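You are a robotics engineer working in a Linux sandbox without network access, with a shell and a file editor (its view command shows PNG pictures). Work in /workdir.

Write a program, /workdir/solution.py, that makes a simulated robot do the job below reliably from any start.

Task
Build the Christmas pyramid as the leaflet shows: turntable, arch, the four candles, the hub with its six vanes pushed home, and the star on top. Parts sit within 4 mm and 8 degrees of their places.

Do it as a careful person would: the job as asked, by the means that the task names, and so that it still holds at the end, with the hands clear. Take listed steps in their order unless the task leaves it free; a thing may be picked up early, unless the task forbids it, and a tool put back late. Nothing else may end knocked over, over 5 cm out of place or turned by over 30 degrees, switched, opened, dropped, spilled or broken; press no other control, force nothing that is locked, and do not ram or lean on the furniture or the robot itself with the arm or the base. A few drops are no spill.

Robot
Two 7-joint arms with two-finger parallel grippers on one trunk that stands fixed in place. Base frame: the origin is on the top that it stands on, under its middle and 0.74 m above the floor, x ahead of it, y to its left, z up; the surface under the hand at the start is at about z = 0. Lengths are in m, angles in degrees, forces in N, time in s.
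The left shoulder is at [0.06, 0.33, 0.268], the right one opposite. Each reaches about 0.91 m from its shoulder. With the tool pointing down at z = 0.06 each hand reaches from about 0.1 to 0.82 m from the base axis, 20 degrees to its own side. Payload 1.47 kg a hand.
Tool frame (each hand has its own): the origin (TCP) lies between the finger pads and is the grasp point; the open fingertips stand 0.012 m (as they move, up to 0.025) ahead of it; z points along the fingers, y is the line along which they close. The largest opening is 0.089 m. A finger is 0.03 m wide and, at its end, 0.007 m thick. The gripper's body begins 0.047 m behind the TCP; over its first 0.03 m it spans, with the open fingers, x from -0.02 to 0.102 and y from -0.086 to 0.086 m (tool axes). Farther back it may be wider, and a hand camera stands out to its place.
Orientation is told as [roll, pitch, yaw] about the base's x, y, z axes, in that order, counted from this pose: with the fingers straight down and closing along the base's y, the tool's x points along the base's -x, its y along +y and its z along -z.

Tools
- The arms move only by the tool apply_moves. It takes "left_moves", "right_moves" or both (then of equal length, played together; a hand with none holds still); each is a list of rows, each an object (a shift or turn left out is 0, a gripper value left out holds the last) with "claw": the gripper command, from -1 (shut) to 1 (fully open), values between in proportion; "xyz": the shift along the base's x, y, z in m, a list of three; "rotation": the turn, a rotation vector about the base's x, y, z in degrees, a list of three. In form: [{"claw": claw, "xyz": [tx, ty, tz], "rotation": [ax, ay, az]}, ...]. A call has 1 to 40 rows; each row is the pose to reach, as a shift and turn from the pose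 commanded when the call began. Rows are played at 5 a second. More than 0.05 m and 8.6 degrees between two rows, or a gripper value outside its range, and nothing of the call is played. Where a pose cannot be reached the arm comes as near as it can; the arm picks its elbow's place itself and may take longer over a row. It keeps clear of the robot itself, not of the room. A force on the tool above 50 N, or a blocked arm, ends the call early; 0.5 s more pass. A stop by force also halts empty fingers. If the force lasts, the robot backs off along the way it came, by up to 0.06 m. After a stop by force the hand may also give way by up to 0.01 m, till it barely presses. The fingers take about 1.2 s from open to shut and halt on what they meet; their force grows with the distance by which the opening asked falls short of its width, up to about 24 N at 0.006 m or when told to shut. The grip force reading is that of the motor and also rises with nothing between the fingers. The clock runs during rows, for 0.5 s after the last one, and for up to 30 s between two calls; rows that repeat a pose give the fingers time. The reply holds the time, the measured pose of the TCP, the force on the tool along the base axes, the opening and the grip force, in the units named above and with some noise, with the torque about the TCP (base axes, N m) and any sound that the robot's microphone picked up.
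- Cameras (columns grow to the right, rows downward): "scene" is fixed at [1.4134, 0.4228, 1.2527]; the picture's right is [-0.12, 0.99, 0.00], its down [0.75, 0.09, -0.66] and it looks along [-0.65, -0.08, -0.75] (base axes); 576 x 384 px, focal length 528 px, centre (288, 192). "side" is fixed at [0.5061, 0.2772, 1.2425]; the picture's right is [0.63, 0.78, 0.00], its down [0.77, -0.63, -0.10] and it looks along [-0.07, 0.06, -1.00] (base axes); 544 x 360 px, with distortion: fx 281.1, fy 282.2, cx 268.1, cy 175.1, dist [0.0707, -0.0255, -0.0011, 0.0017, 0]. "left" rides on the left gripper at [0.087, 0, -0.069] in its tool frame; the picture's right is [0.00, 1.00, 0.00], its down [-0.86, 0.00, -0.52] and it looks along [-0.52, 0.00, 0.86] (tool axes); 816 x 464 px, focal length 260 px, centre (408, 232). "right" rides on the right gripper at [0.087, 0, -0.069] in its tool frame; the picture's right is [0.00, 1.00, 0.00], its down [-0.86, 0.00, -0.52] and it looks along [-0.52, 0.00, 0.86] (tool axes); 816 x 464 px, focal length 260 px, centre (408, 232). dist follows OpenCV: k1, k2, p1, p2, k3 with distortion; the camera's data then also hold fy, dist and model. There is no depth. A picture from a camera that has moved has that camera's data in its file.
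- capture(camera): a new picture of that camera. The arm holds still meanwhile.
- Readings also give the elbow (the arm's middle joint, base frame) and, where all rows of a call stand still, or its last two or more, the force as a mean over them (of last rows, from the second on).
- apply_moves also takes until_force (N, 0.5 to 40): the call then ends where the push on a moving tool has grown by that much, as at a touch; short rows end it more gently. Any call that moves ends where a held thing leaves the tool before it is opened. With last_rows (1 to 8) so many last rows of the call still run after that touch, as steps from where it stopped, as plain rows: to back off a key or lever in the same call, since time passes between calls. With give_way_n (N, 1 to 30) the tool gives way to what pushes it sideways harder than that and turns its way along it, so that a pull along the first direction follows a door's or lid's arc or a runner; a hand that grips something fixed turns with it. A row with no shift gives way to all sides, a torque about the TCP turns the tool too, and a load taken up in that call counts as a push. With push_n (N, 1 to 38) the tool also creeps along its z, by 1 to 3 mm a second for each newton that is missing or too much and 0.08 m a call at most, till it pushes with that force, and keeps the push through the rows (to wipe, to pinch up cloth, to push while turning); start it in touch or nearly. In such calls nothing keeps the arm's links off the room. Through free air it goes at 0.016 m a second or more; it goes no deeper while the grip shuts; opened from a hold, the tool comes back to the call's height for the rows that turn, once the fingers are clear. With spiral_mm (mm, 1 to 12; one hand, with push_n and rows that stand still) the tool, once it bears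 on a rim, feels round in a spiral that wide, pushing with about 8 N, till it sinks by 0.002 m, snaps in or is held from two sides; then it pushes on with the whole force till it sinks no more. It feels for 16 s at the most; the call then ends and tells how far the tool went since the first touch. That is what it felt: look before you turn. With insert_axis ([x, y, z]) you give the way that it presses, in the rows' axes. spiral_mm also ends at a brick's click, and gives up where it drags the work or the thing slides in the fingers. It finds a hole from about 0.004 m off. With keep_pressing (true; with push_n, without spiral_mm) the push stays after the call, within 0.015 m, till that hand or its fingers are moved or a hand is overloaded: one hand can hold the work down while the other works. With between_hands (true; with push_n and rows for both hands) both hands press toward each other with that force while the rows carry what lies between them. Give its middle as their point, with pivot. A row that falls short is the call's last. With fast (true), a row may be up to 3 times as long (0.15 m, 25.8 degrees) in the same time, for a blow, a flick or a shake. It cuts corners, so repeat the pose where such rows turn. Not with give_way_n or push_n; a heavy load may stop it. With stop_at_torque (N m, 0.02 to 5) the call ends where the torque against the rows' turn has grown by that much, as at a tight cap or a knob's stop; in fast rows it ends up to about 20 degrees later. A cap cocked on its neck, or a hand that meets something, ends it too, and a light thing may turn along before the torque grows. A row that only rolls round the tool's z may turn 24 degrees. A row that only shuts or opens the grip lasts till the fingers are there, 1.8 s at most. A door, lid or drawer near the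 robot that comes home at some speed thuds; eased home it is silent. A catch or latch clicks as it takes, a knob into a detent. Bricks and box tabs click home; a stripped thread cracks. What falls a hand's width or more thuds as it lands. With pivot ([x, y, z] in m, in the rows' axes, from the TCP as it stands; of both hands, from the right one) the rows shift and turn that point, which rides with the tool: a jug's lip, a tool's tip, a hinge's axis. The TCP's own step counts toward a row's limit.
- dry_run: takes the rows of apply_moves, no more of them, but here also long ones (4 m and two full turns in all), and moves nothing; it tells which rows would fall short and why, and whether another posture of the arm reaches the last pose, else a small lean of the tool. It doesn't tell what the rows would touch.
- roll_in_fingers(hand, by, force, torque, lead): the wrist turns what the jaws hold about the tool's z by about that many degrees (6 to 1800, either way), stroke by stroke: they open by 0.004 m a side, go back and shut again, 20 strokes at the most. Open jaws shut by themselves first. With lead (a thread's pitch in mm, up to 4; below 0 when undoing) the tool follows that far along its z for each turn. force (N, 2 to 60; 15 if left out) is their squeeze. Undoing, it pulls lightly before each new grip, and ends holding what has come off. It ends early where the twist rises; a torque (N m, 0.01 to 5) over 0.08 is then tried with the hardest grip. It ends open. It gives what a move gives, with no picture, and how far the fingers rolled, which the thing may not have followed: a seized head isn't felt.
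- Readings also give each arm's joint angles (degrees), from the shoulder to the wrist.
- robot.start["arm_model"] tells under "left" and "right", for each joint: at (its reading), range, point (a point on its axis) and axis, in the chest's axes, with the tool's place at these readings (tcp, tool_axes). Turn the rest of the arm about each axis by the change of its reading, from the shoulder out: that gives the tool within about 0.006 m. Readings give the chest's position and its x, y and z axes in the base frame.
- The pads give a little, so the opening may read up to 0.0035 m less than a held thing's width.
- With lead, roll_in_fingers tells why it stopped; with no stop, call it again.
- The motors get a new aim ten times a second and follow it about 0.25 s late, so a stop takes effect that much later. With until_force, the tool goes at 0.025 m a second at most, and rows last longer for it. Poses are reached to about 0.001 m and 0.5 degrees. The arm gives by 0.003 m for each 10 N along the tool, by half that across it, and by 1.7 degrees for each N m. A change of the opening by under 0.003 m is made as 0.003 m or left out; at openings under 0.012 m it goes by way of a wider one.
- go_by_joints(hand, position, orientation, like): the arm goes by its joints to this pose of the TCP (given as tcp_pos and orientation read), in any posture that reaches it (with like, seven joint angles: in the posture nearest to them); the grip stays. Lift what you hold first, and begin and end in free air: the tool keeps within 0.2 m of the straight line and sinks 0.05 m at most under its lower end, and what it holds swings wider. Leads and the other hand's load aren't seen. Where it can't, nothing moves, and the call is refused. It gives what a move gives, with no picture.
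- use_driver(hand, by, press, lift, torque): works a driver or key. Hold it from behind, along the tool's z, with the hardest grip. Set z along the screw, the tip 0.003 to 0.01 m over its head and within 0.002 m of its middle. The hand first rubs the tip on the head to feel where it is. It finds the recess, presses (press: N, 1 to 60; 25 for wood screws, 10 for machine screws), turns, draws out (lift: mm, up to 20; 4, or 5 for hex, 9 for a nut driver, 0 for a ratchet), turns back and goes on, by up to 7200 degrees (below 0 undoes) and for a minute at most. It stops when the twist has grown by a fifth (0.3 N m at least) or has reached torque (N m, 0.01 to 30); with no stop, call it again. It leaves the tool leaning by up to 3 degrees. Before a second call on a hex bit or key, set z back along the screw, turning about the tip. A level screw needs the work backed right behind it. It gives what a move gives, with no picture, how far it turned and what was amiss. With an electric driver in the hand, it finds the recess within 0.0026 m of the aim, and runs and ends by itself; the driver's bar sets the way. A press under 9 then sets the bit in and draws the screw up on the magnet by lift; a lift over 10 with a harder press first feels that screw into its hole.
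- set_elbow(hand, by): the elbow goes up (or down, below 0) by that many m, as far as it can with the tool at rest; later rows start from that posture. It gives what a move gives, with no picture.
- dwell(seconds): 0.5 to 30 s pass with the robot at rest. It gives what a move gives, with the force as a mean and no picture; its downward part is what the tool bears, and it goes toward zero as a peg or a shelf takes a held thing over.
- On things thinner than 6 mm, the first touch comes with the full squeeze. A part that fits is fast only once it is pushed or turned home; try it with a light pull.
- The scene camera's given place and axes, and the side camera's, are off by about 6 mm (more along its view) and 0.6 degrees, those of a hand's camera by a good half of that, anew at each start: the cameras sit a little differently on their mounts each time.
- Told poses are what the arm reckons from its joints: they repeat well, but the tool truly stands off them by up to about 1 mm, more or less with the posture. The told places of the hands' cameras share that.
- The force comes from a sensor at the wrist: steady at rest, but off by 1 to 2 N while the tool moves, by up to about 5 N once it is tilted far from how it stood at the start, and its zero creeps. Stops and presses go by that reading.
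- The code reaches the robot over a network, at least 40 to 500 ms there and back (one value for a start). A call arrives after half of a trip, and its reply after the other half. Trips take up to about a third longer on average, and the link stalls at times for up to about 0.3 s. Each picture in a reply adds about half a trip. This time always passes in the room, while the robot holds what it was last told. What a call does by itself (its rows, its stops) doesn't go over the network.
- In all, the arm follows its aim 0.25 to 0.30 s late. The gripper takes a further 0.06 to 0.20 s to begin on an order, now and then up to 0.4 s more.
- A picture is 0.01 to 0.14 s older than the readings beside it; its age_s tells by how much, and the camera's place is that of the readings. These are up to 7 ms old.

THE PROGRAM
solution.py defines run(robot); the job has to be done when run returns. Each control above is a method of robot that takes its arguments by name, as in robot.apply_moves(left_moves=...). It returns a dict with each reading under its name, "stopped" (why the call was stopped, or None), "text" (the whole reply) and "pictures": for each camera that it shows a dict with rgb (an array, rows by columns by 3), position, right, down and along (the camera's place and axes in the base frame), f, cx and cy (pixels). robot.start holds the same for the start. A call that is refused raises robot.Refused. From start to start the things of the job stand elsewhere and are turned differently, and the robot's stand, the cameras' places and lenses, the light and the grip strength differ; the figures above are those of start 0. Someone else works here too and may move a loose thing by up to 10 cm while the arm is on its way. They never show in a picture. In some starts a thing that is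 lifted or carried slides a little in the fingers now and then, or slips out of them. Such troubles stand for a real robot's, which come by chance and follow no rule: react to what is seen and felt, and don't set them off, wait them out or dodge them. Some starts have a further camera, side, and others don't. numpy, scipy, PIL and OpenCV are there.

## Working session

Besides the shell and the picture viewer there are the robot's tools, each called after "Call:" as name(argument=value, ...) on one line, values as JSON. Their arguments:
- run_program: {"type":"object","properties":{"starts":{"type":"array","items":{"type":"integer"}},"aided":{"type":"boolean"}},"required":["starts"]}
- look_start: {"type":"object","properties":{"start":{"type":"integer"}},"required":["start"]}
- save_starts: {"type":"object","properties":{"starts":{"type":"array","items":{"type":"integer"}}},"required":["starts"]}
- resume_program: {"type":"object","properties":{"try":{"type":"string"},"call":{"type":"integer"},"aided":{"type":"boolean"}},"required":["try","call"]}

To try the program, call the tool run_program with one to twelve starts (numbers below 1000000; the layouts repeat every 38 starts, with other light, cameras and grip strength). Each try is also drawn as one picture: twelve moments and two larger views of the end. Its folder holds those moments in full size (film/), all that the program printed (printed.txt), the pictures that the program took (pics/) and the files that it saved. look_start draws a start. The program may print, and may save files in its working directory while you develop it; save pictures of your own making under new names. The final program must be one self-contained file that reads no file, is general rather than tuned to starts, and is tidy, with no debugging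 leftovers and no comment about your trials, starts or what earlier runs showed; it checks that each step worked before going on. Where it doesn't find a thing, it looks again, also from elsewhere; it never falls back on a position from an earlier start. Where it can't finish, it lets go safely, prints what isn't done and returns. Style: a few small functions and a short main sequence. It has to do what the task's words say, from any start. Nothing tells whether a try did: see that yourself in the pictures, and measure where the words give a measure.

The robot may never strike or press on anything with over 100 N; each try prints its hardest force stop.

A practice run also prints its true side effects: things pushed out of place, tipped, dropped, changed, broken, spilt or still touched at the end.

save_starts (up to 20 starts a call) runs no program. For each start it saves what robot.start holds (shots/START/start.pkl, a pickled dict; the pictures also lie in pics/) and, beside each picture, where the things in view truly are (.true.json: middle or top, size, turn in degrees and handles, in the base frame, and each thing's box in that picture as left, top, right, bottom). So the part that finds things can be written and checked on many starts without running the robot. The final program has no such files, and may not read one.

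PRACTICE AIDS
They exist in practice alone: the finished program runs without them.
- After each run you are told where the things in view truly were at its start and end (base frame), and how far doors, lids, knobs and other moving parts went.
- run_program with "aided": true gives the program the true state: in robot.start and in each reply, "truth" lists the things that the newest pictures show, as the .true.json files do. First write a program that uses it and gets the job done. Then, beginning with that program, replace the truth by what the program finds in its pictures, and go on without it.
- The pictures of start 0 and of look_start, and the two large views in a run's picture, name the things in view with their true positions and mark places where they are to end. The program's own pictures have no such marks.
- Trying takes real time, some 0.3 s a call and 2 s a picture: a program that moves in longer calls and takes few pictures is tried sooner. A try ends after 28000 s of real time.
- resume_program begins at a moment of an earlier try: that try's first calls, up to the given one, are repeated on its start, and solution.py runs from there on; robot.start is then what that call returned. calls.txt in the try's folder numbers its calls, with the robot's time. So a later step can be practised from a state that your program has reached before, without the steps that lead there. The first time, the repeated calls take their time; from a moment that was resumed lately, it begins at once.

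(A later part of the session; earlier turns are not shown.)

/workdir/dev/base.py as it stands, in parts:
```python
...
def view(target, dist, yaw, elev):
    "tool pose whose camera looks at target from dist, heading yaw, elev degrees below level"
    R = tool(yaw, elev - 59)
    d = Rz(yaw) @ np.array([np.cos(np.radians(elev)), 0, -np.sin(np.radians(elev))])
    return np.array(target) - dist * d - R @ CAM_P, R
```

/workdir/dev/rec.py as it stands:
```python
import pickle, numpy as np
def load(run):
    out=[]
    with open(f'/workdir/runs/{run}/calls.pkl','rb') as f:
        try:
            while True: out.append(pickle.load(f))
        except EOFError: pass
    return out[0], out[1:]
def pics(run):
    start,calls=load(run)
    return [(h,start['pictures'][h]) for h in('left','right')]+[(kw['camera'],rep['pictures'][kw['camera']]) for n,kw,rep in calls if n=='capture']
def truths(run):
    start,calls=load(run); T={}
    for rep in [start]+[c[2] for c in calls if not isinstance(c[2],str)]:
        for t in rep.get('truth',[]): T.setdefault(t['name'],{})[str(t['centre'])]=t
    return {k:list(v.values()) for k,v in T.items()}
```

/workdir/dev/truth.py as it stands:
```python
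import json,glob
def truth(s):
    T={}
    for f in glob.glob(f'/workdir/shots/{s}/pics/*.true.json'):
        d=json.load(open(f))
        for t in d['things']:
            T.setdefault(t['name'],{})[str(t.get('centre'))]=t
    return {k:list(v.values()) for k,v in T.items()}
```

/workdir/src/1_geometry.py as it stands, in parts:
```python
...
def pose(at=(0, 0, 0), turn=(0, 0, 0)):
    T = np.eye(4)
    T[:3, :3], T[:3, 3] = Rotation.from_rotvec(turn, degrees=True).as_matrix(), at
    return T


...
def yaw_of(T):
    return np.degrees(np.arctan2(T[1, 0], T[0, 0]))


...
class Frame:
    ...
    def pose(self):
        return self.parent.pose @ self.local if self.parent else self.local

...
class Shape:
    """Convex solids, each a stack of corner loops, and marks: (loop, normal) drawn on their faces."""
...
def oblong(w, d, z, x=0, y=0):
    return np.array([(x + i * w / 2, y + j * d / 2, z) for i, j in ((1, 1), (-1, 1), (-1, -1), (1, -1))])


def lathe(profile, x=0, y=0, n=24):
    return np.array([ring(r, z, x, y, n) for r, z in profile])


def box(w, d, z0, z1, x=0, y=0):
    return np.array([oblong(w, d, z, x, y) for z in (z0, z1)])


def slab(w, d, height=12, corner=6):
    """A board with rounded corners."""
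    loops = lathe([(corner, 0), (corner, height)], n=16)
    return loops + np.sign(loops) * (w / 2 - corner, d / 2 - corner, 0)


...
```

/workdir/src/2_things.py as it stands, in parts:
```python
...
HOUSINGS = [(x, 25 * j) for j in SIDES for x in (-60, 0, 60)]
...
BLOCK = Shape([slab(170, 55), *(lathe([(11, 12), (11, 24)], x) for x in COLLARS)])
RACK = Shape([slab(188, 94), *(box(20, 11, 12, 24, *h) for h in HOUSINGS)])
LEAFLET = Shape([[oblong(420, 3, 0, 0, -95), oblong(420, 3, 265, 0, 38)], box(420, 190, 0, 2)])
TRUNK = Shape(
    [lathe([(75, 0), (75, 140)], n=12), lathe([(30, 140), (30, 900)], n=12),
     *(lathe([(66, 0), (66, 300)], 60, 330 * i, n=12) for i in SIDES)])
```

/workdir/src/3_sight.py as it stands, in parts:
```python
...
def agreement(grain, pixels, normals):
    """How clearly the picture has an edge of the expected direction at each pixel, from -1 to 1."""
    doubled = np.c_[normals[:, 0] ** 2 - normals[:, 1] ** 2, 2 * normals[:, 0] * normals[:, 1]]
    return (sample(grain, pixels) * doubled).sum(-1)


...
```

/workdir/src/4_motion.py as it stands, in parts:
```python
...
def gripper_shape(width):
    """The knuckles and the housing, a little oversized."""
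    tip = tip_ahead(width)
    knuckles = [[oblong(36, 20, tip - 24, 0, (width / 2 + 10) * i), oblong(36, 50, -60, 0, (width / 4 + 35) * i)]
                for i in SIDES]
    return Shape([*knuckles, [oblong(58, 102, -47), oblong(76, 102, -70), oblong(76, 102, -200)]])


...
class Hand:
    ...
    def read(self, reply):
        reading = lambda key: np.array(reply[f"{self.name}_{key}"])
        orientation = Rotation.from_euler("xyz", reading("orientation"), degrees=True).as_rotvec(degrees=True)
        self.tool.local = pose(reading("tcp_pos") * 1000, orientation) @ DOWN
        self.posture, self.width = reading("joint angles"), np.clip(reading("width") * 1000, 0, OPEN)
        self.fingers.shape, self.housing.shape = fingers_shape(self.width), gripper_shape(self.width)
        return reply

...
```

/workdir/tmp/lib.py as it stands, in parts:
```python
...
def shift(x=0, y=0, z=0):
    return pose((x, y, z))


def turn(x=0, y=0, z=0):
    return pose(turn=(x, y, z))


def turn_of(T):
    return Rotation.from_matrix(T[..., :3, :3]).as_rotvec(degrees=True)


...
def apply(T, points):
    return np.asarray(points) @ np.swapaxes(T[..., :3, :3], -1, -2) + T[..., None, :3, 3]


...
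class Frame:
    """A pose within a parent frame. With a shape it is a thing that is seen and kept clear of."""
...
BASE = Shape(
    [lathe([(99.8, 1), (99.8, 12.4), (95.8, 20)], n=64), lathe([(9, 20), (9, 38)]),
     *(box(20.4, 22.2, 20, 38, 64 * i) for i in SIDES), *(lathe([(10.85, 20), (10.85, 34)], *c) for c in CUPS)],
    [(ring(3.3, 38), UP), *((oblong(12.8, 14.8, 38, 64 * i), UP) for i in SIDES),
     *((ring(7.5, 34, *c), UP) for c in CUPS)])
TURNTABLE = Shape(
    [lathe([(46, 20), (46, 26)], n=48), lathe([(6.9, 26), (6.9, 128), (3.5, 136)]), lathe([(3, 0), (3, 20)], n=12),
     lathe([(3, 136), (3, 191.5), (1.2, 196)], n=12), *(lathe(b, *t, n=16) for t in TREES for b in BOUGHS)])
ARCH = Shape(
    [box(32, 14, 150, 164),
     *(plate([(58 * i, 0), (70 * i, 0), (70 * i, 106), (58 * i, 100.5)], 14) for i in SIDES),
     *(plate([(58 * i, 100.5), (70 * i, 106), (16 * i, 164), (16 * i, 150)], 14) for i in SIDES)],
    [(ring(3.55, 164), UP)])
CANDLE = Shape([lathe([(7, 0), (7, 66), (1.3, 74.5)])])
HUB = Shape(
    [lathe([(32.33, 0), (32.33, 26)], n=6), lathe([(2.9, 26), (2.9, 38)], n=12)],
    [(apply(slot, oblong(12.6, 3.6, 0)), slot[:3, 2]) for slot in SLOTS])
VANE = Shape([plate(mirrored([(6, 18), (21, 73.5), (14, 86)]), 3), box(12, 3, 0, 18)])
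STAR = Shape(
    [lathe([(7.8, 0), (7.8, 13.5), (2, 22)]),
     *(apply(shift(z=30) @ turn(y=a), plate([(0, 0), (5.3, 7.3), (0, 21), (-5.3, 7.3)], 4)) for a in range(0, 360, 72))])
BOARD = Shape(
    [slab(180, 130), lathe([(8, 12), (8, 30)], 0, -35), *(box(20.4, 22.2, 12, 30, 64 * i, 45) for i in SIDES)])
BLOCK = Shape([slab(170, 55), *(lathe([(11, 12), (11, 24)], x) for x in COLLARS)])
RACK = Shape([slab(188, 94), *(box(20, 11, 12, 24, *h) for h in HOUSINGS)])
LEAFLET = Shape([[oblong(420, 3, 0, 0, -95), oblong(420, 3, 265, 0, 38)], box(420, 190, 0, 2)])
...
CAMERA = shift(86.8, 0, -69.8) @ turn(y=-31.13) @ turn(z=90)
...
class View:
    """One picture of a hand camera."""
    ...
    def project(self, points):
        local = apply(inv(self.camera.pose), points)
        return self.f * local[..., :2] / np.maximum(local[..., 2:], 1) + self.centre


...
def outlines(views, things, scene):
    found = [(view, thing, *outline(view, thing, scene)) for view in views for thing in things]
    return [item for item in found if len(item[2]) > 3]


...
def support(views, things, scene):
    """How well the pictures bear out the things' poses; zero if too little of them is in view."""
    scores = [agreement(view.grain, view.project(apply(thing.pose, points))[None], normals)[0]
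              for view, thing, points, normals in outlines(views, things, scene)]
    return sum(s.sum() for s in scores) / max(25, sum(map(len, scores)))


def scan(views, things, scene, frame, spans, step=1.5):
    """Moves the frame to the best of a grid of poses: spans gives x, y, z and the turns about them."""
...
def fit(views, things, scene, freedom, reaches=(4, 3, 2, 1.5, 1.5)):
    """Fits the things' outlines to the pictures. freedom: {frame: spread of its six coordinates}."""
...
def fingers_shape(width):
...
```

View /workdir/tmp/a.png

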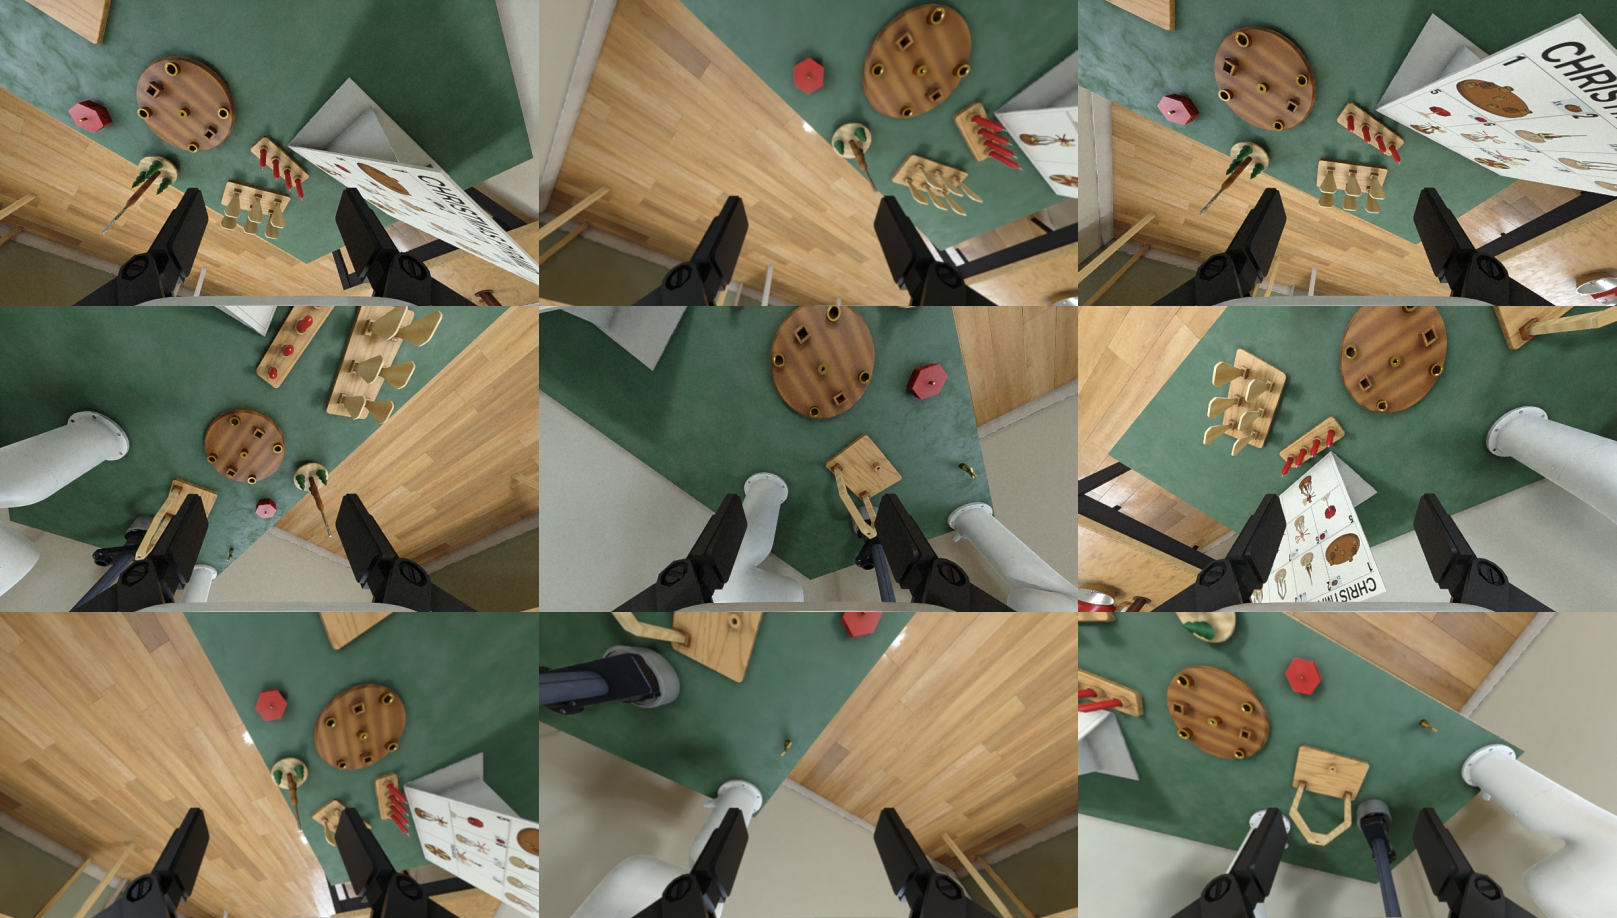

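View /workdir/start0/pics/000_scene.png

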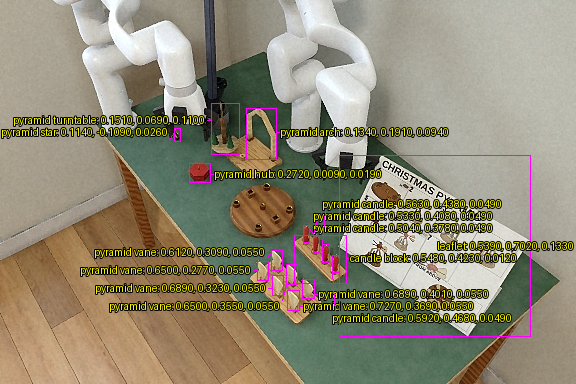

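```bash
cd /workdir && cat src/[1-4]*.py > tmp/lib.py && cat > dev/off.py <<'E'
import sys,time; sys.path.insert(0,'/workdir/dev'); sys.path.insert(0,'/workdir/tmp')
from rec import *; from lib import *
np.set_printoptions(precision=2, suppress=True, linewidth=200)
RUNS=['017_start24']+[f'018_start{s}' for s in (38,40,50,57,58,61,69,75)]
def draw(view,things,scene,scale=2,crop=None,colour=(255,0,255)):
    im=cv2.resize((view.rgb*255).astype(np.uint8),None,fx=scale,fy=scale,interpolation=cv2.INTER_CUBIC)
    for v,t,p,n in outlines([view],things,scene):
        for q in (view.project(apply(t.pose,p))+.5)*scale-.5:
            cv2.circle(im,(int(q[0]*16),int(q[1]*16)),8,colour,-1,cv2.LINE_AA,4)
    if crop is not None:
        x0,y0,x1,y1=[int(c*scale) for c in crop]; pad=600
        im=np.pad(im,((pad,pad),(pad,pad),(0,0)))[y0+pad:y1+pad,x0+pad:x1+pad]
    return im
def sheet(ims,cols,out='/workdir/tmp/a.png'):
    H=max(i.shape[0] for i in ims); W=max(i.shape[1] for i in ims)
    ims=[np.pad(i,((0,H-i.shape[0]),(0,W-i.shape[1]),(0,0))) for i in ims]
    while len(ims)%cols: ims.append(ims[0]*0)
    cv2.imwrite(out,np.vstack([np.hstack(ims[i:i+cols]) for i in range(0,len(ims),cols)])[...,::-1])
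def true_frames(run):
    out={}
    S={'pyramid base':BASE,'pyramid turntable':TURNTABLE,'pyramid arch':ARCH,'pyramid hub':HUB,'pyramid star':STAR,'pyramid candle':CANDLE,'candle block':BLOCK,'vane rack':RACK,'parts board':BOARD,'leaflet':LEAFLET,'pyramid vane':VANE}
    for k,v in truths(run).items():
        for i,t in enumerate(v):
            if k in S:
                c=np.array(t['centre'])*1000
                out[k+str(i)]=Frame(shift(c[0],c[1],t['foot_top_z'][0]*1000)@turn(z=t['yaw']),shape=S[k])
    return out
E
cat > tmp/t1.py <<'E'
import sys; sys.path.insert(0,'/workdir/dev')
from off import *
ims=[]
for run in RUNS:
    P=pics(run)
    for hand in('left','right'):
        res=[]
        for h,p in P:
            if h!=hand: continue
            t=time.time()
            v=View(p,CAMERA); f=Frame(v.tool,shape=fingers_shape(88.7))
            scan([v],[f],[],v.camera,(9,9,9,0,0,0),1.5)
            fit([v],[f],[],{v.camera:(5,5,5,.15,.15,.15)})
            m=inv(CAMERA)@inv(v.tool)@v.camera.pose
            res.append(np.r_[m[:3,3],turn_of(m),support([v],[f],[]),time.time()-t])
        print(run,hand,np.mean(res,0),np.std(res,0)[:6])
        if len(ims)<6: ims.append(draw(v,[f],[],1.5,(150,260,680,464)))
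sheet(ims,2)
E
python tmp/t1.py
```

```text
017_start24 left [ 3.22  2.68  9.23 -0.01 -0.1  -0.05  0.47  0.07] [0.04 0.08 0.15 0.01 0.02 0.02]
017_start24 right [ 1.83  0.06  0.74  0.09 -0.06 -0.23  0.68  0.04] [0.04 0.06 0.03 0.01 0.02 0.01]
018_start38 left [ 1.4   1.72  1.5   0.07 -0.04 -0.17  0.67  0.05] [0.01 0.06 0.04 0.01 0.01 0.02]
018_start38 right [ 0.86 -1.28  0.68  0.06 -0.   -0.07  0.7   0.04] [0.03 0.08 0.07 0.01 0.02 0.01]
018_start40 left [-1.78 -1.44  0.63  0.05  0.    0.08  0.69  0.05] [0.04 0.03 0.02 0.01 0.02 0.01]
018_start40 right [-2.   -6.71 -0.85  0.08  0.05  0.02  0.63  0.05] [0.31 0.25 0.61 0.01 0.03 0.02]
018_start50 left [ 1.61 -0.12 -3.47  0.07  0.04 -0.07  0.67  0.04] [0.03 0.05 0.06 0.01 0.03 0.02]
018_start50 right [ 2.38 -1.66 10.59  0.08 -0.06 -0.07  0.71  0.04] [0.05 0.03 0.03 0.01 0.03 0.01]
018_start57 left [-0.07  2.3  -0.08  0.03 -0.03 -0.04  0.66  0.04] [0.06 0.04 0.02 0.   0.04 0.02]
018_start57 right [-1.18  1.24  2.24  0.09 -0.05 -0.15  0.69  0.04] [0.04 0.07 0.06 0.02 0.01 0.01]
018_start58 left [-0.83  1.72  0.68  0.06  0.11  0.23  0.67  0.04] [0.05 0.03 0.04 0.   0.02 0.01]
018_start58 right [-1.91  1.86 -3.16  0.07 -0.07 -0.13  0.68  0.04] [0.02 0.08 0.04 0.01 0.01 0.02]
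018_start61 left [ 0.03  3.12 -2.31  0.02 -0.03 -0.15  0.68  0.04] [0.05 0.04 0.01 0.01 0.02 0.02]
018_start61 right [ 2.3   1.43  2.86  0.03  0.   -0.1   0.69  0.04] [0.03 0.06 0.06 0.01 0.02 0.02]
018_start69 left [3.78 0.6  5.26 0.07 0.04 0.19 0.65 0.04] [0.14 0.34 0.55 0.01 0.04 0.15]
018_start69 right [ 0.13  3.5  -1.87  0.03 -0.16 -0.38  0.67  0.04] [0.03 0.14 0.15 0.   0.02 0.05]
018_start75 left [-1.13  4.11  1.67  0.04  0.08  0.02  0.7   0.04] [0.04 0.03 0.03 0.01 0.02 0.02]
018_start75 right [ 0.64 -5.22  4.58  0.11 -0.02 -0.03  0.68  0.04] [0.05 0.05 0.05 0.01 0.02 0.01]
```

View /workdir/tmp/a.png

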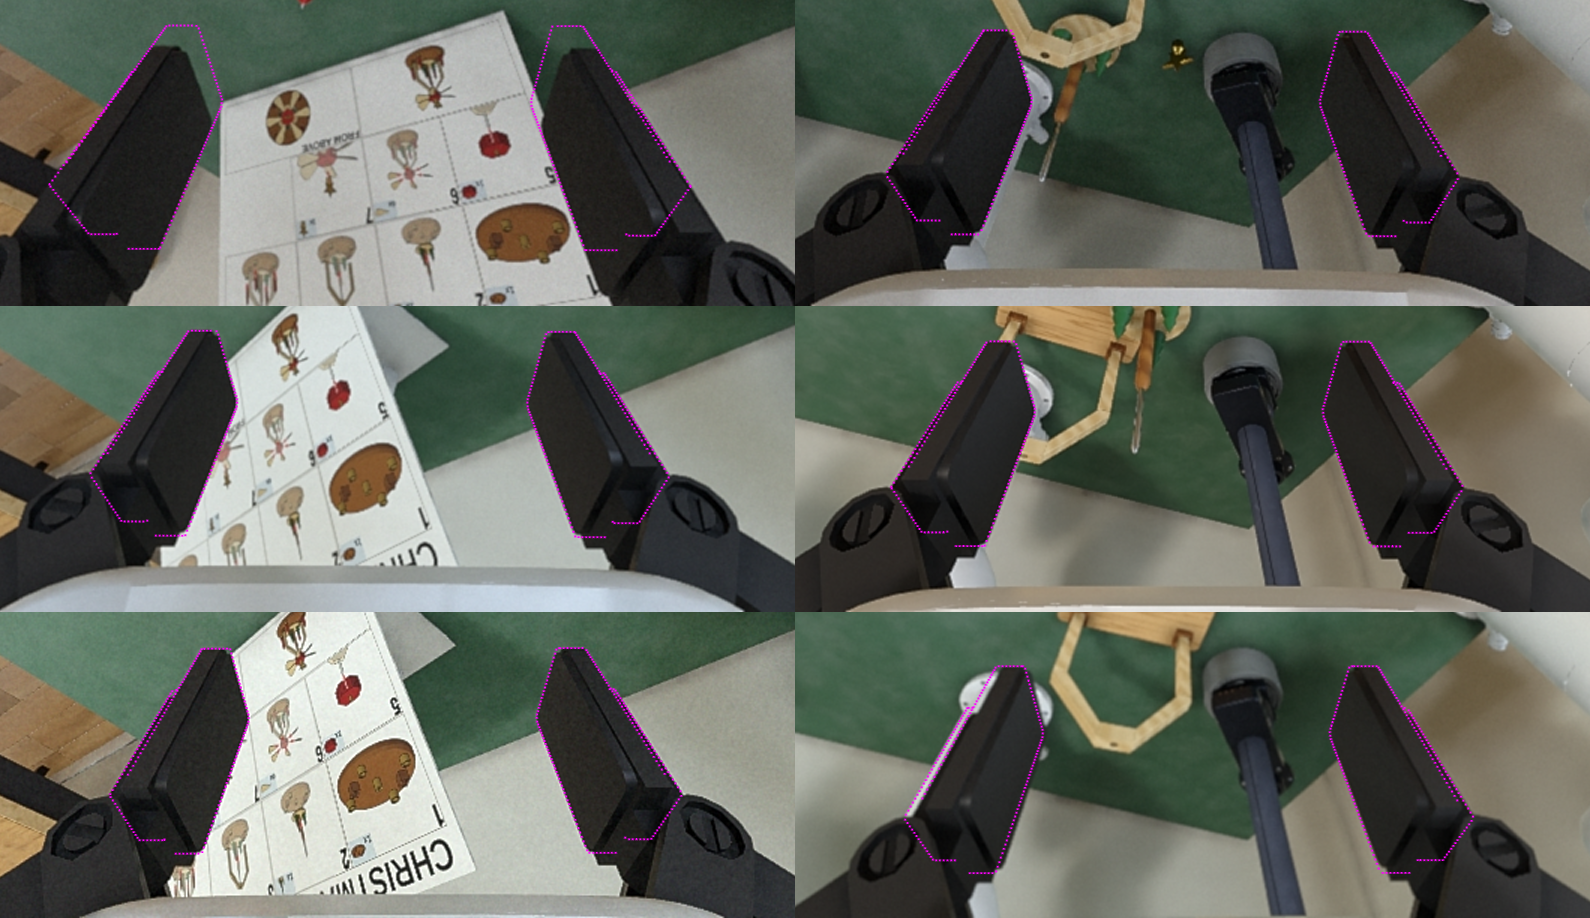

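```bash
cd /workdir && cat > tmp/t1.py <<'E'
import sys; sys.path.insert(0,'/workdir/dev')
from off import *
ims=[]
for run in RUNS:
    P=pics(run)
    for hand in('left','right'):
        ps=[p for h,p in P if h==hand]
        for how in (np.mean,np.max):
            t=time.time()
            v=View({**ps[0],'rgb':how([p['rgb'] for p in ps],0)},CAMERA); f=Frame(v.tool,shape=fingers_shape(88.7))
            scan([v],[f],[],v.camera,(10,10,18,0,0,0),1.2)
            scan([v],[f],[],v.camera,(1,1,2,0,0,0),.3)
            fit([v],[f],[],{v.camera:(5,5,5,.15,.15,.15)},(1.5,1.5,1.5))
            m=inv(CAMERA)@inv(v.tool)@v.camera.pose
            print(run,hand,np.r_[m[:3,3],turn_of(m),support([v],[f],[]),time.time()-t])
        if len(ims)<6: ims.append(draw(v,[f],[],1.5,(150,260,680,464)))
sheet(ims,2)
E
python tmp/t1.py
```

```text
017_start24 left [ 3.23 -1.27 15.69 -0.06 -0.22 -0.22  0.74  0.27]
017_start24 left [ 3.27 -1.3  15.72 -0.07 -0.23 -0.21  0.74  0.11]
017_start24 right [ 1.84  0.06  0.77  0.1  -0.08 -0.24  0.69  0.12]
017_start24 right [ 1.84  0.07  0.76  0.11 -0.08 -0.23  0.71  0.12]
018_start38 left [ 1.42  1.74  1.51  0.09 -0.05 -0.18  0.7   0.13]
018_start38 left [ 1.43  1.72  1.55  0.09 -0.05 -0.18  0.71  0.11]
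018_start38 right [ 0.9  -1.26  0.69  0.07 -0.03 -0.08  0.71  0.13]
018_start38 right [ 0.89 -1.28  0.74  0.07 -0.02 -0.07  0.72  0.12]
018_start40 left [-1.79 -1.43  0.64  0.06  0.01  0.09  0.72  0.12]
018_start40 left [-1.84 -1.42  0.58  0.06  0.03  0.08  0.71  0.11]
018_start40 right [-2.22 -6.83 -1.2   0.09  0.08  0.03  0.68  0.11]
018_start40 right [-2.22 -6.86 -1.19  0.07  0.07  0.03  0.7   0.11]
018_start50 left [ 1.62 -0.12 -3.47  0.08  0.04 -0.07  0.69  0.12]
018_start50 left [ 1.64 -0.09 -3.49  0.09  0.02 -0.09  0.7   0.11]
018_start50 right [ 2.37 -1.68 10.61  0.08 -0.06 -0.07  0.73  0.12]
018_start50 right [ 2.36 -1.64 10.58  0.1  -0.07 -0.08  0.74  0.11]
018_start57 left [-0.06  2.29 -0.07  0.04 -0.04 -0.04  0.68  0.12]
018_start57 left [-0.03  2.28 -0.07  0.04 -0.05 -0.04  0.68  0.12]
018_start57 right [-1.16  1.24  2.25  0.09 -0.06 -0.15  0.7   0.13]
018_start57 right [-1.15  1.23  2.28  0.09 -0.07 -0.15  0.71  0.11]
018_start58 left [-0.83  1.71  0.72  0.07  0.11  0.23  0.7   0.12]
018_start58 left [-0.81  1.7   0.7   0.07  0.09  0.21  0.7   0.11]
018_start58 right [-1.85  1.87 -3.15  0.08 -0.09 -0.12  0.69  0.11]
018_start58 right [-1.87  1.86 -3.13  0.08 -0.08 -0.12  0.72  0.11]
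018_start61 left [ 0.03  3.13 -2.3   0.03 -0.03 -0.15  0.71  0.11]
018_start61 left [ 0.06  3.11 -2.31  0.03 -0.04 -0.15  0.71  0.11]
018_start61 right [ 2.26  1.39  2.89  0.03  0.01 -0.13  0.71  0.11]
018_start61 right [ 2.26  1.39  2.9   0.03  0.01 -0.13  0.72  0.11]
018_start69 left [3.89 0.88 4.85 0.09 0.07 0.32 0.7  0.11]
018_start69 left [3.89 0.85 4.91 0.1  0.07 0.32 0.72 0.11]
018_start69 right [ 0.16  3.57 -2.01  0.02 -0.16 -0.35  0.68  0.11]
018_start69 right [ 0.17  3.6  -2.05  0.03 -0.15 -0.32  0.7   0.11]
018_start75 left [-1.12  4.1   1.69  0.05  0.08  0.02  0.71  0.12]
018_start75 left [-1.13  4.08  1.7   0.06  0.09  0.02  0.72  0.11]
018_start75 right [ 0.67 -5.21  4.6   0.12 -0.04 -0.03  0.69  0.11]
018_start75 right [ 0.7  -5.21  4.63  0.13 -0.05 -0.03  0.7   0.11]
```

View /workdir/tmp/a.png

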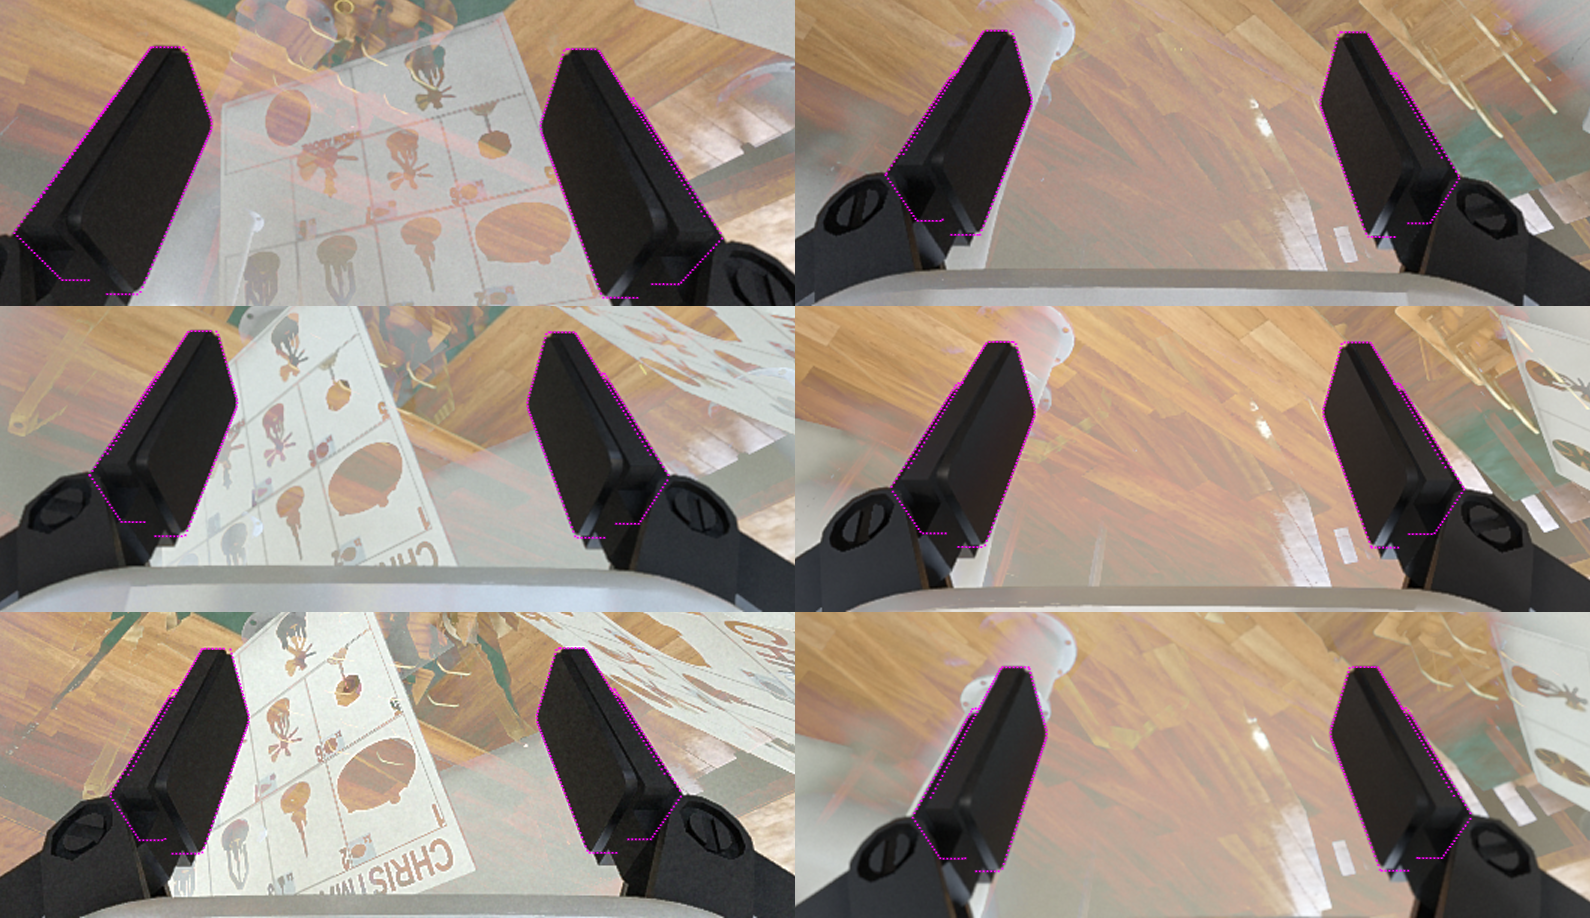

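```bash
cd /workdir && cat >> dev/off.py <<'E'
def calib(ps):
    v=View({**ps[0],'rgb':np.max([p['rgb'] for p in ps],0)},CAMERA); f=Frame(v.tool,shape=fingers_shape(88.7))
    scan([v],[f],[],v.camera,(12,12,24,0,0,0),1.2)
    fit([v],[f],[],{v.camera:(5,5,5,.15,.15,.15)},(2,1.5,1.5))
    return inv(v.tool)@v.camera.pose
def views_of(run):
    P=pics(run); M={hand:calib([p for h,p in P if h==hand]) for hand in('left','right')}
    return [View(p,M[h]) for h,p in P],[h for h,p in P]
E
cat > tmp/t2.py <<'E'
import sys; sys.path.insert(0,'/workdir/dev')
from off import *
V,H=views_of(sys.argv[1]); T=true_frames(sys.argv[1]); print(list(T))
T['trunk']=Frame(shape=TRUNK)
sc=list(T.values())
sheet([draw(V[k],sc,[s for s in sc if s.shape is not TRUNK],2) for k in map(int,sys.argv[2:])],1)
E
python tmp/t2.py 018_start38 5 8
```

```text
['pyramid turntable0', 'pyramid arch0', 'pyramid hub0', 'pyramid star0', 'pyramid vane0', 'pyramid vane1', 'pyramid vane2', 'pyramid vane3', 'pyramid vane4', 'pyramid vane5', 'pyramid candle0', 'pyramid candle1', 'pyramid candle2', 'pyramid candle3', 'pyramid base0', 'candle block0', 'parts board0', 'leaflet0']
```

View /workdir/tmp/a.png

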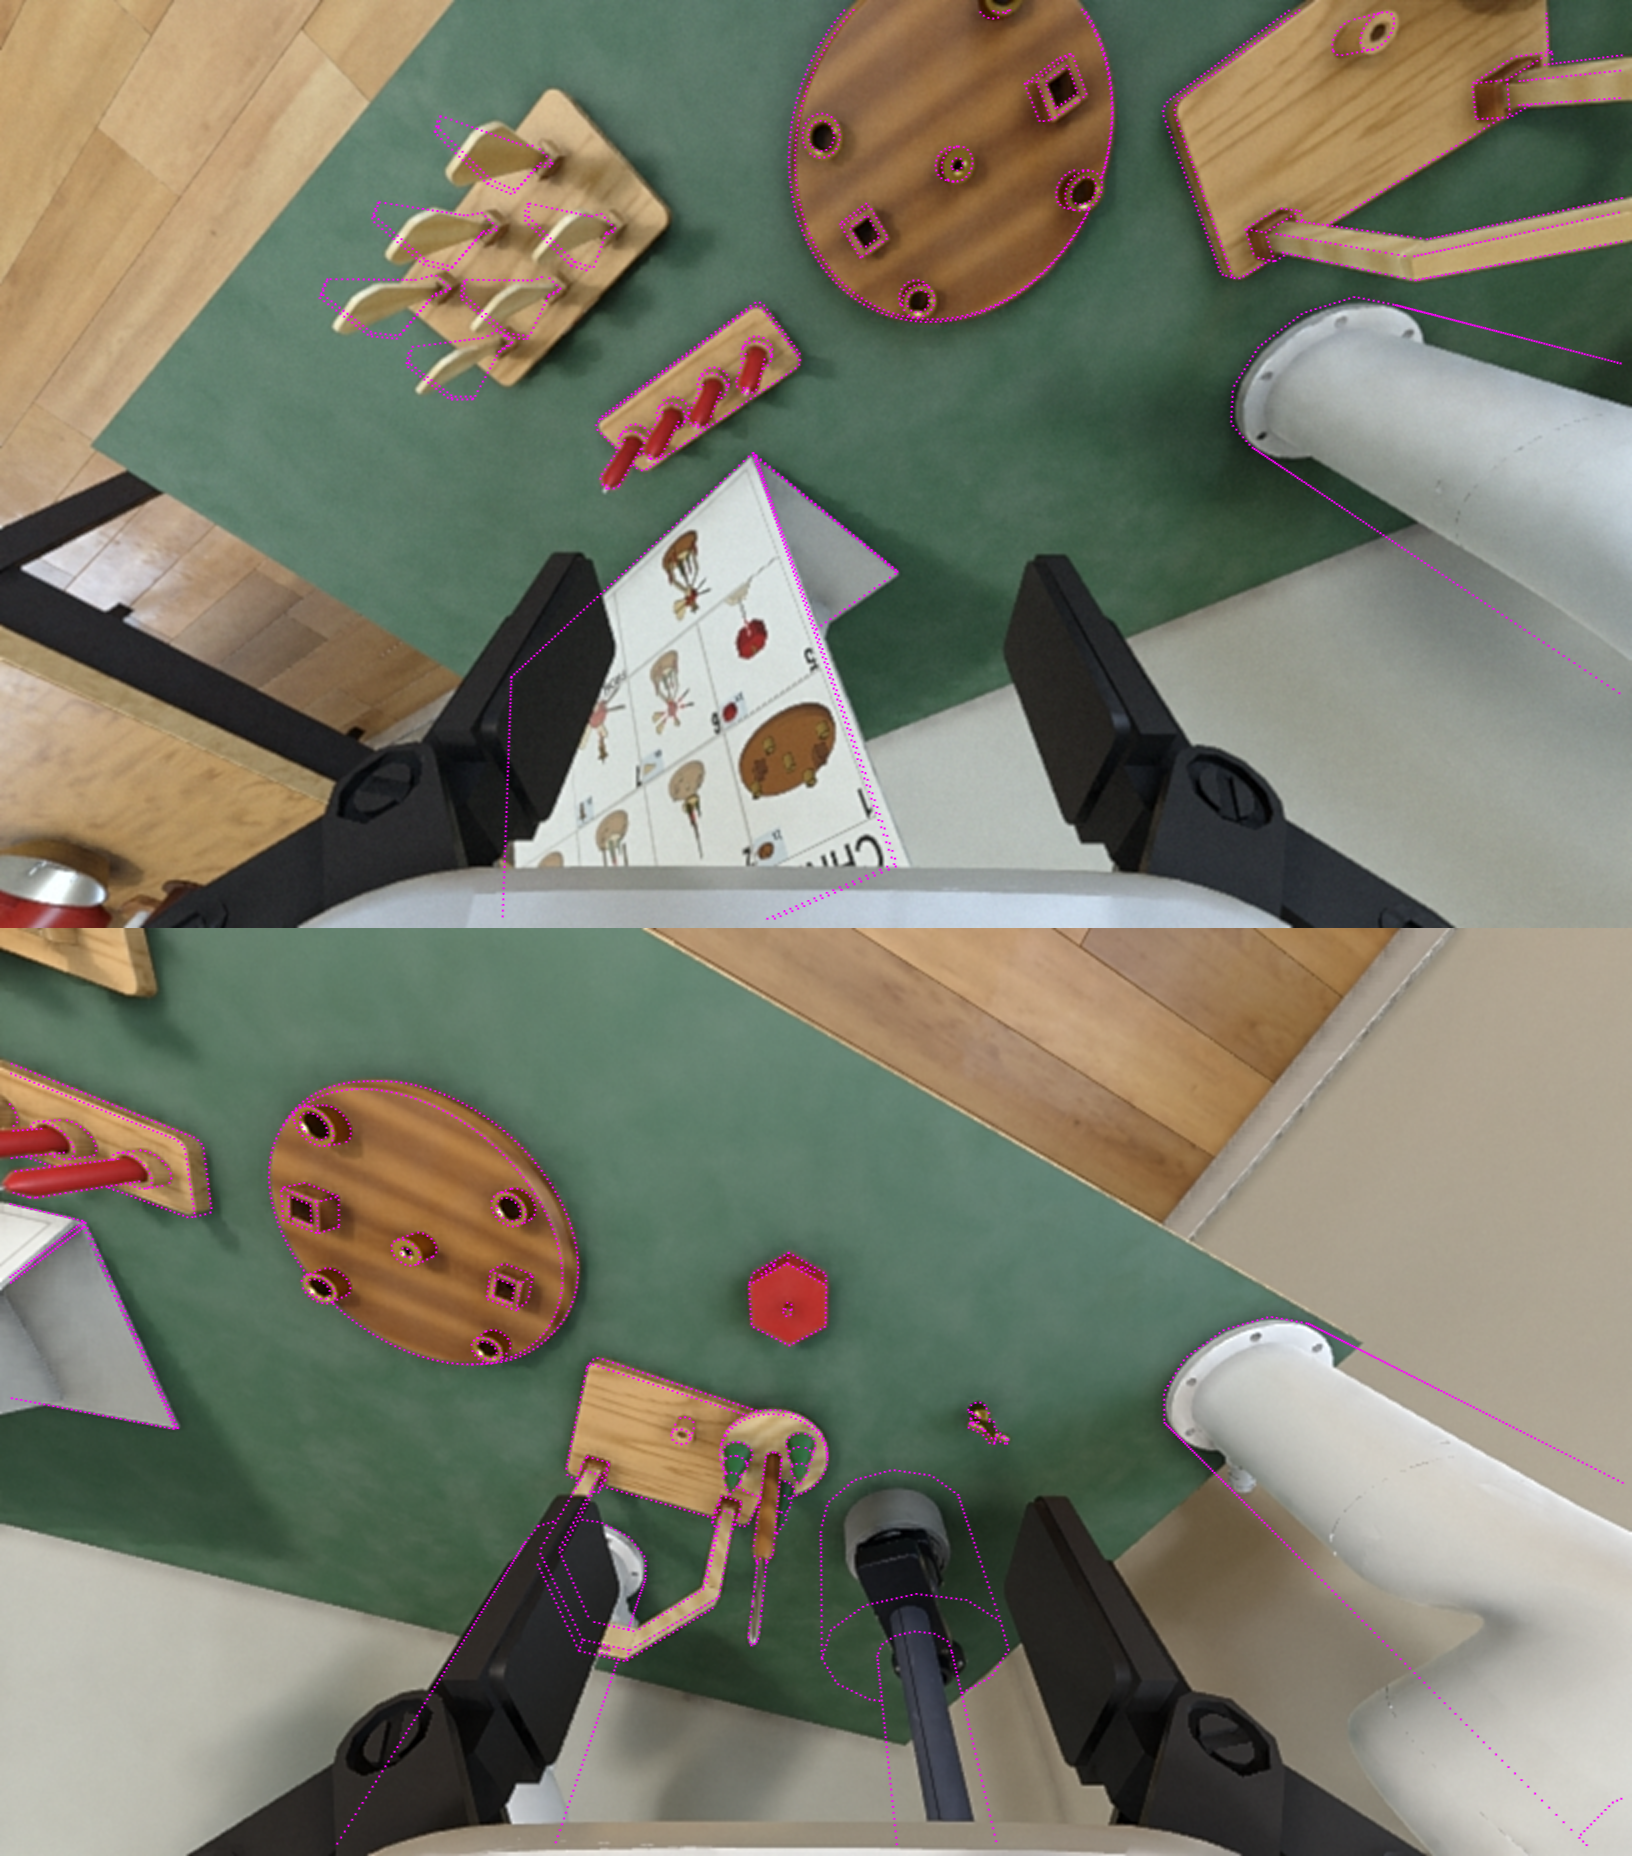

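```bash
cd /workdir && cat > tmp/t3.py <<'E'
import sys; sys.path.insert(0,'/workdir/dev')
from off import *
D=[]
for run in RUNS[:6]:
    V,H=views_of(run); T=true_frames(run)
    vs=[f for k,f in T.items() if 'vane' in k and 'rack' not in k]
    for f in vs: f.local=f.local@turn(z=90)
    c=np.mean([f.pose[:3,3] for f in vs],0)
    T['rack']=Frame(shift(c[0],c[1])@turn(z=yaw_of(vs[0].pose)),shape=RACK)
    D.append((V,T))
    print(run,[k for k in T if 'rack' in k],len(vs))
def tune(name,make,p,steps,refit=None):
    p=np.array(p,float)
    def sc(p):
        S=make(*p); tot=0
        for V,T in D:
            f=T.setdefault(name,Frame()); f.shape=S
            for v in V:
                fing=[Frame(v.tool,shape=fingers_shape(88.7)),Frame(v.tool,shape=gripper_shape(88.7))]
                for _,t,pts,n in outlines([v],[f],list(T.values())+fing):
                    tot+=agreement(cv2.GaussianBlur(v.grain,(0,0),.8),v.project(apply(t.pose,pts))[None],n).sum()-0.3*len(pts)
        return tot
    best=sc(p)
    for k in (4,2,1,.5):
        for i in range(len(p)):
            for s in(1,-1):
                while steps[i]:
                    q=p.copy(); q[i]+=s*k*steps[i]; c=sc(q)
                    if c>best: best,p=c,q
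                    else: break
        print(name,p,best,flush=True)
tune('leaflet0',lambda w,y0,y1,h,d:Shape([[oblong(w,3,0,0,y0),oblong(w,3,h,0,y1)],box(w,d,0,2)]),(420,-95,45,265,190),(0,1,2,1,1))
for V,T in D:
    f=T['rack']; scan(V,[f],list(T.values()),f,(4,4,0,0,0,2)); fit(V,[f],list(T.values()),{f:(3,3,.01,.01,.01,2)})
tune('rack',lambda w,d,a,b,h,c:Shape([slab(w,d,12,c),*(box(a,b,12,h,*x) for x in HOUSINGS)]),(188,94,20,11,24,6),(.5,.5,.5,.5,.5,1))
tune('pole',lambda r,h,x,y:Shape([lathe([(r,0),(r,h)],x,y)]),(48,50,0,0),(1,2,1,1))
E
python tmp/t3.py
```

```text
017_start24 ['rack'] 6
018_start38 ['rack'] 6
018_start40 ['rack'] 6
018_start50 ['rack'] 6
018_start57 ['rack'] 6
018_start58 ['rack'] 6
leaflet0 [420. -91.  45. 261. 190.] 5021.313344681887
leaflet0 [420. -93.  49. 265. 192.] 5644.704155681005
leaflet0 [420. -95.  51. 267. 193.] 7064.624554015472
leaflet0 [420.  -95.   52.  266.  192.5] 7285.018395226874
rack [190.  94.  20.  11.  24.   6.] 2508.5300639639636
rack [191.  95.  20.  11.  24.   8.] 2553.6956680321664
rack [191.   95.5  20.   11.   23.5   8. ] 2563.026418235314
rack [190.75  95.5   20.    11.    23.5    8.  ] 2569.023382622714
pole [52. 50.  0.  0.] 147.49447674862154
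pole [50. 50.  0.  0.] 299.7867146553226
pole [50. 50.  1.  0.] 315.42899913091327
pole [50. 50.  1.  0.] 315.42899913091327
```

```bash
cd /workdir && python - <<'E'
import re
p='src/2_things.py'; s=open(p).read()
s=s.replace("RACK = Shape([slab(188, 94), *","RACK = Shape([slab(190, 95, 8), *")
s=s.replace("oblong(420, 3, 265, 0, 38)], box(420, 190, 0, 2)])","oblong(420, 3, 266, 0, 52)], box(420, 192, 0, 2)])")
s=s.replace("[lathe([(75, 0), (75, 140)], n=12), lathe([(30, 140), (30, 900)], n=12),\n     *(lathe([(66, 0), (66, 300)]","[lathe([(53, 0), (53, 140)], n=12), lathe([(27, 140), (27, 900)], n=12),\n     *(lathe([(65, 0), (65, 300)]")
open(p,'w').write(s)
p='src/1_geometry.py'; s=open(p).read()
s=s.replace("def slab(w, d, height=12, corner=6):","def slab(w, d, corner=6):").replace("(corner, height)], n=16)","(corner, 12)], n=16)")
open(p,'w').write(s)
E
python - <<'E'
import sys; sys.path.insert(0,'/workdir/dev')
from rec import *
s,c=load('018_start40'); print(s['arm_model']['left']['range'], s['arm_model']['right']['range']); print(s.keys())
from truth import truth
for k in range(38):
    T=truth(k); f=lambda n:(np.round(np.array(T[n][0]['centre'][:2])*1000).astype(int).tolist(),T[n][0]['yaw'],T[n][0]['foot_top_z'][0]) if n in T else None
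    print(k,*[f(n) for n in('pyramid turntable','parts board','pyramid hub','pyramid star')])
E
```

```text
[[-175.0, 175.0], [-116.0, 118.0], [-175.0, 175.0], [-3.0, 181.0], [-175.0, 175.0], [-95.0, 178.0], [-175.0, 175.0]] [[-175.0, 175.0], [-116.0, 118.0], [-175.0, 175.0], [-3.0, 181.0], [-175.0, 175.0], [-95.0, 178.0], [-175.0, 175.0]]
dict_keys(['stopped', 'text', 'time_s', 'left_tcp_pos', 'left_orientation', 'left_force', 'left_wrist_torque', 'left_width', 'left_gripper_force', 'left_joint angles', 'left_elbow', 'right_tcp_pos', 'right_orientation', 'right_force', 'right_wrist_torque', 'right_width', 'right_gripper_force', 'right_joint angles', 'right_elbow', 'chest position', 'chest axes', 'truth', 'pictures', 'arm_model'])
0 ([151, 69], -40.0, 0.012) None ([272, 9], 10.0, 0.0) ([114, -109], 44.0, 0.0)
1 ([188, -7], 140.0, 0.0) None ([371, -20], 35.0, 0.0) ([282, -102], -148.0, 0.0)
2 ([554, 129], -54.0, 0.0) None ([412, 26], 29.0, 0.0) ([236, -185], 44.0, 0.0)
3 ([196, 110], 130.0, 0.012) None ([262, 19], 56.0, 0.0) ([346, -2], -101.0, 0.0)
4 ([175, -18], 119.0, 0.012) None ([423, 50], 45.0, 0.0) ([250, -145], -10.0, 0.0)
5 ([216, -133], 81.0, 0.0) None ([381, -14], 63.0, 0.0) ([285, 33], 132.0, 0.0)
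6 ([197, -17], -39.0, 0.012) ([175, 75], 66.0, 0.0) ([382, 27], 12.0, 0.0) ([490, 62], -135.0, 0.0)
7 ([149, -25], 176.0, 0.0) None ([324, -9], 52.0, 0.0) ([447, 16], -165.0, 0.0)
8 ([169, -54], 71.0, 0.0) None ([324, 6], 23.0, 0.0) ([392, 64], 124.0, 0.0)
9 ([221, 110], -11.0, 0.012) None ([323, -25], 29.0, 0.0) ([429, 65], 39.0, 0.0)
10 ([153, 219], 59.0, 0.0) None ([322, -14], 64.0, 0.0) ([254, -111], 172.0, 0.0)
11 ([524, 122], -134.0, 0.0) None ([299, 24], 58.0, 0.0) ([270, -110], 102.0, 0.0)
12 ([251, 68], -108.0, 0.012) None ([464, 53], 28.0, 0.0) ([126, 158], 136.0, 0.0)
13 ([233, -139], 42.0, 0.0) ([198, 67], 58.0, 0.0) ([381, -22], 55.0, 0.0) ([502, 130], -119.0, 0.0)
14 ([96, 178], -114.0, 0.0) None ([327, -6], 25.0, 0.0) ([606, 180], -159.0, 0.0)
15 ([101, 138], 69.0, 0.0) None ([348, -50], 40.0, 0.0) ([263, -115], -145.0, 0.0)
16 ([140, -16], 143.0, 0.0) None ([292, 4], 44.0, 0.0) ([486, 63], 38.0, 0.0)
17 ([206, -132], -64.0, 0.0) None ([377, 47], 42.0, 0.0) ([499, 135], -134.0, 0.0)
18 ([156, 214], 137.0, 0.0) None ([429, 14], 44.0, 0.0) ([344, -50], -12.0, 0.0)
19 ([202, 104], 39.0, 0.014) None ([383, -2], 58.0, 0.0) ([290, -114], 83.0, 0.0)
20 ([129, 181], 169.0, 0.0) None ([394, 4], 27.0, 0.0) ([106, -72], -84.0, 0.0)
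21 ([221, 109], -142.0, 0.012) None ([332, 0], 14.0, 0.0) ([238, -73], 117.0, 0.0)
22 ([105, 160], 28.0, 0.0) None ([416, 14], 37.0, 0.0) ([274, -169], 101.0, 0.0)
23 ([123, 189], 58.0, 0.0) None ([392, -16], 22.0, 0.0) ([290, 5], -144.0, 0.0)
24 ([116, 175], 52.0, 0.0) ([266, 76], 43.0, 0.0) ([363, -49], 33.0, 0.0) ([57, 70], 91.0, 0.0)
25 ([195, 44], 54.0, 0.014) None ([303, -35], 34.0, 0.0) ([281, -120], -118.0, 0.0)
26 ([130, 184], -65.0, 0.0) None ([363, 11], 39.0, 0.0) ([306, -89], -139.0, 0.0)
27 ([178, -74], -75.0, 0.0) None ([376, -10], 74.0, 0.0) ([286, -107], 120.0, 0.0)
28 ([289, -118], 140.0, 0.0) None ([259, 81], 56.0, 0.0) ([509, 137], 55.0, 0.0)
29 ([191, 102], 105.0, 0.012) None ([372, 18], 44.0, 0.0) ([548, 192], 100.0, 0.0)
30 ([268, 103], 32.0, 0.012) ([176, 87], 32.0, 0.0) ([372, 49], 52.0, 0.0) ([284, -58], 45.0, 0.0)
31 ([207, -7], 53.0, 0.012) None ([437, 13], 47.0, 0.0) ([189, 322], 60.0, 0.0)
32 ([155, 223], 74.0, 0.0) None ([321, -33], 37.0, 0.0) ([267, -83], 175.0, 0.0)
33 ([99, -70], -52.0, 0.0) None ([448, 70], 33.0, 0.0) ([357, -45], -150.0, 0.0)
34 ([124, 188], -148.0, 0.0) None ([387, -33], 53.0, 0.0) ([596, 151], 34.0, 0.0)
35 ([151, 31], -53.0, 0.0) None ([307, 111], 50.0, 0.0) ([313, -41], -112.0, 0.0)
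36 ([226, 75], 9.0, 0.012) None ([304, -24], 22.0, 0.0) ([184, -107], -142.0, 0.0)
37 ([139, 111], -79.0, 0.012) None ([371, -1], 56.0, 0.0) ([441, 57], 92.0, 0.0)
```

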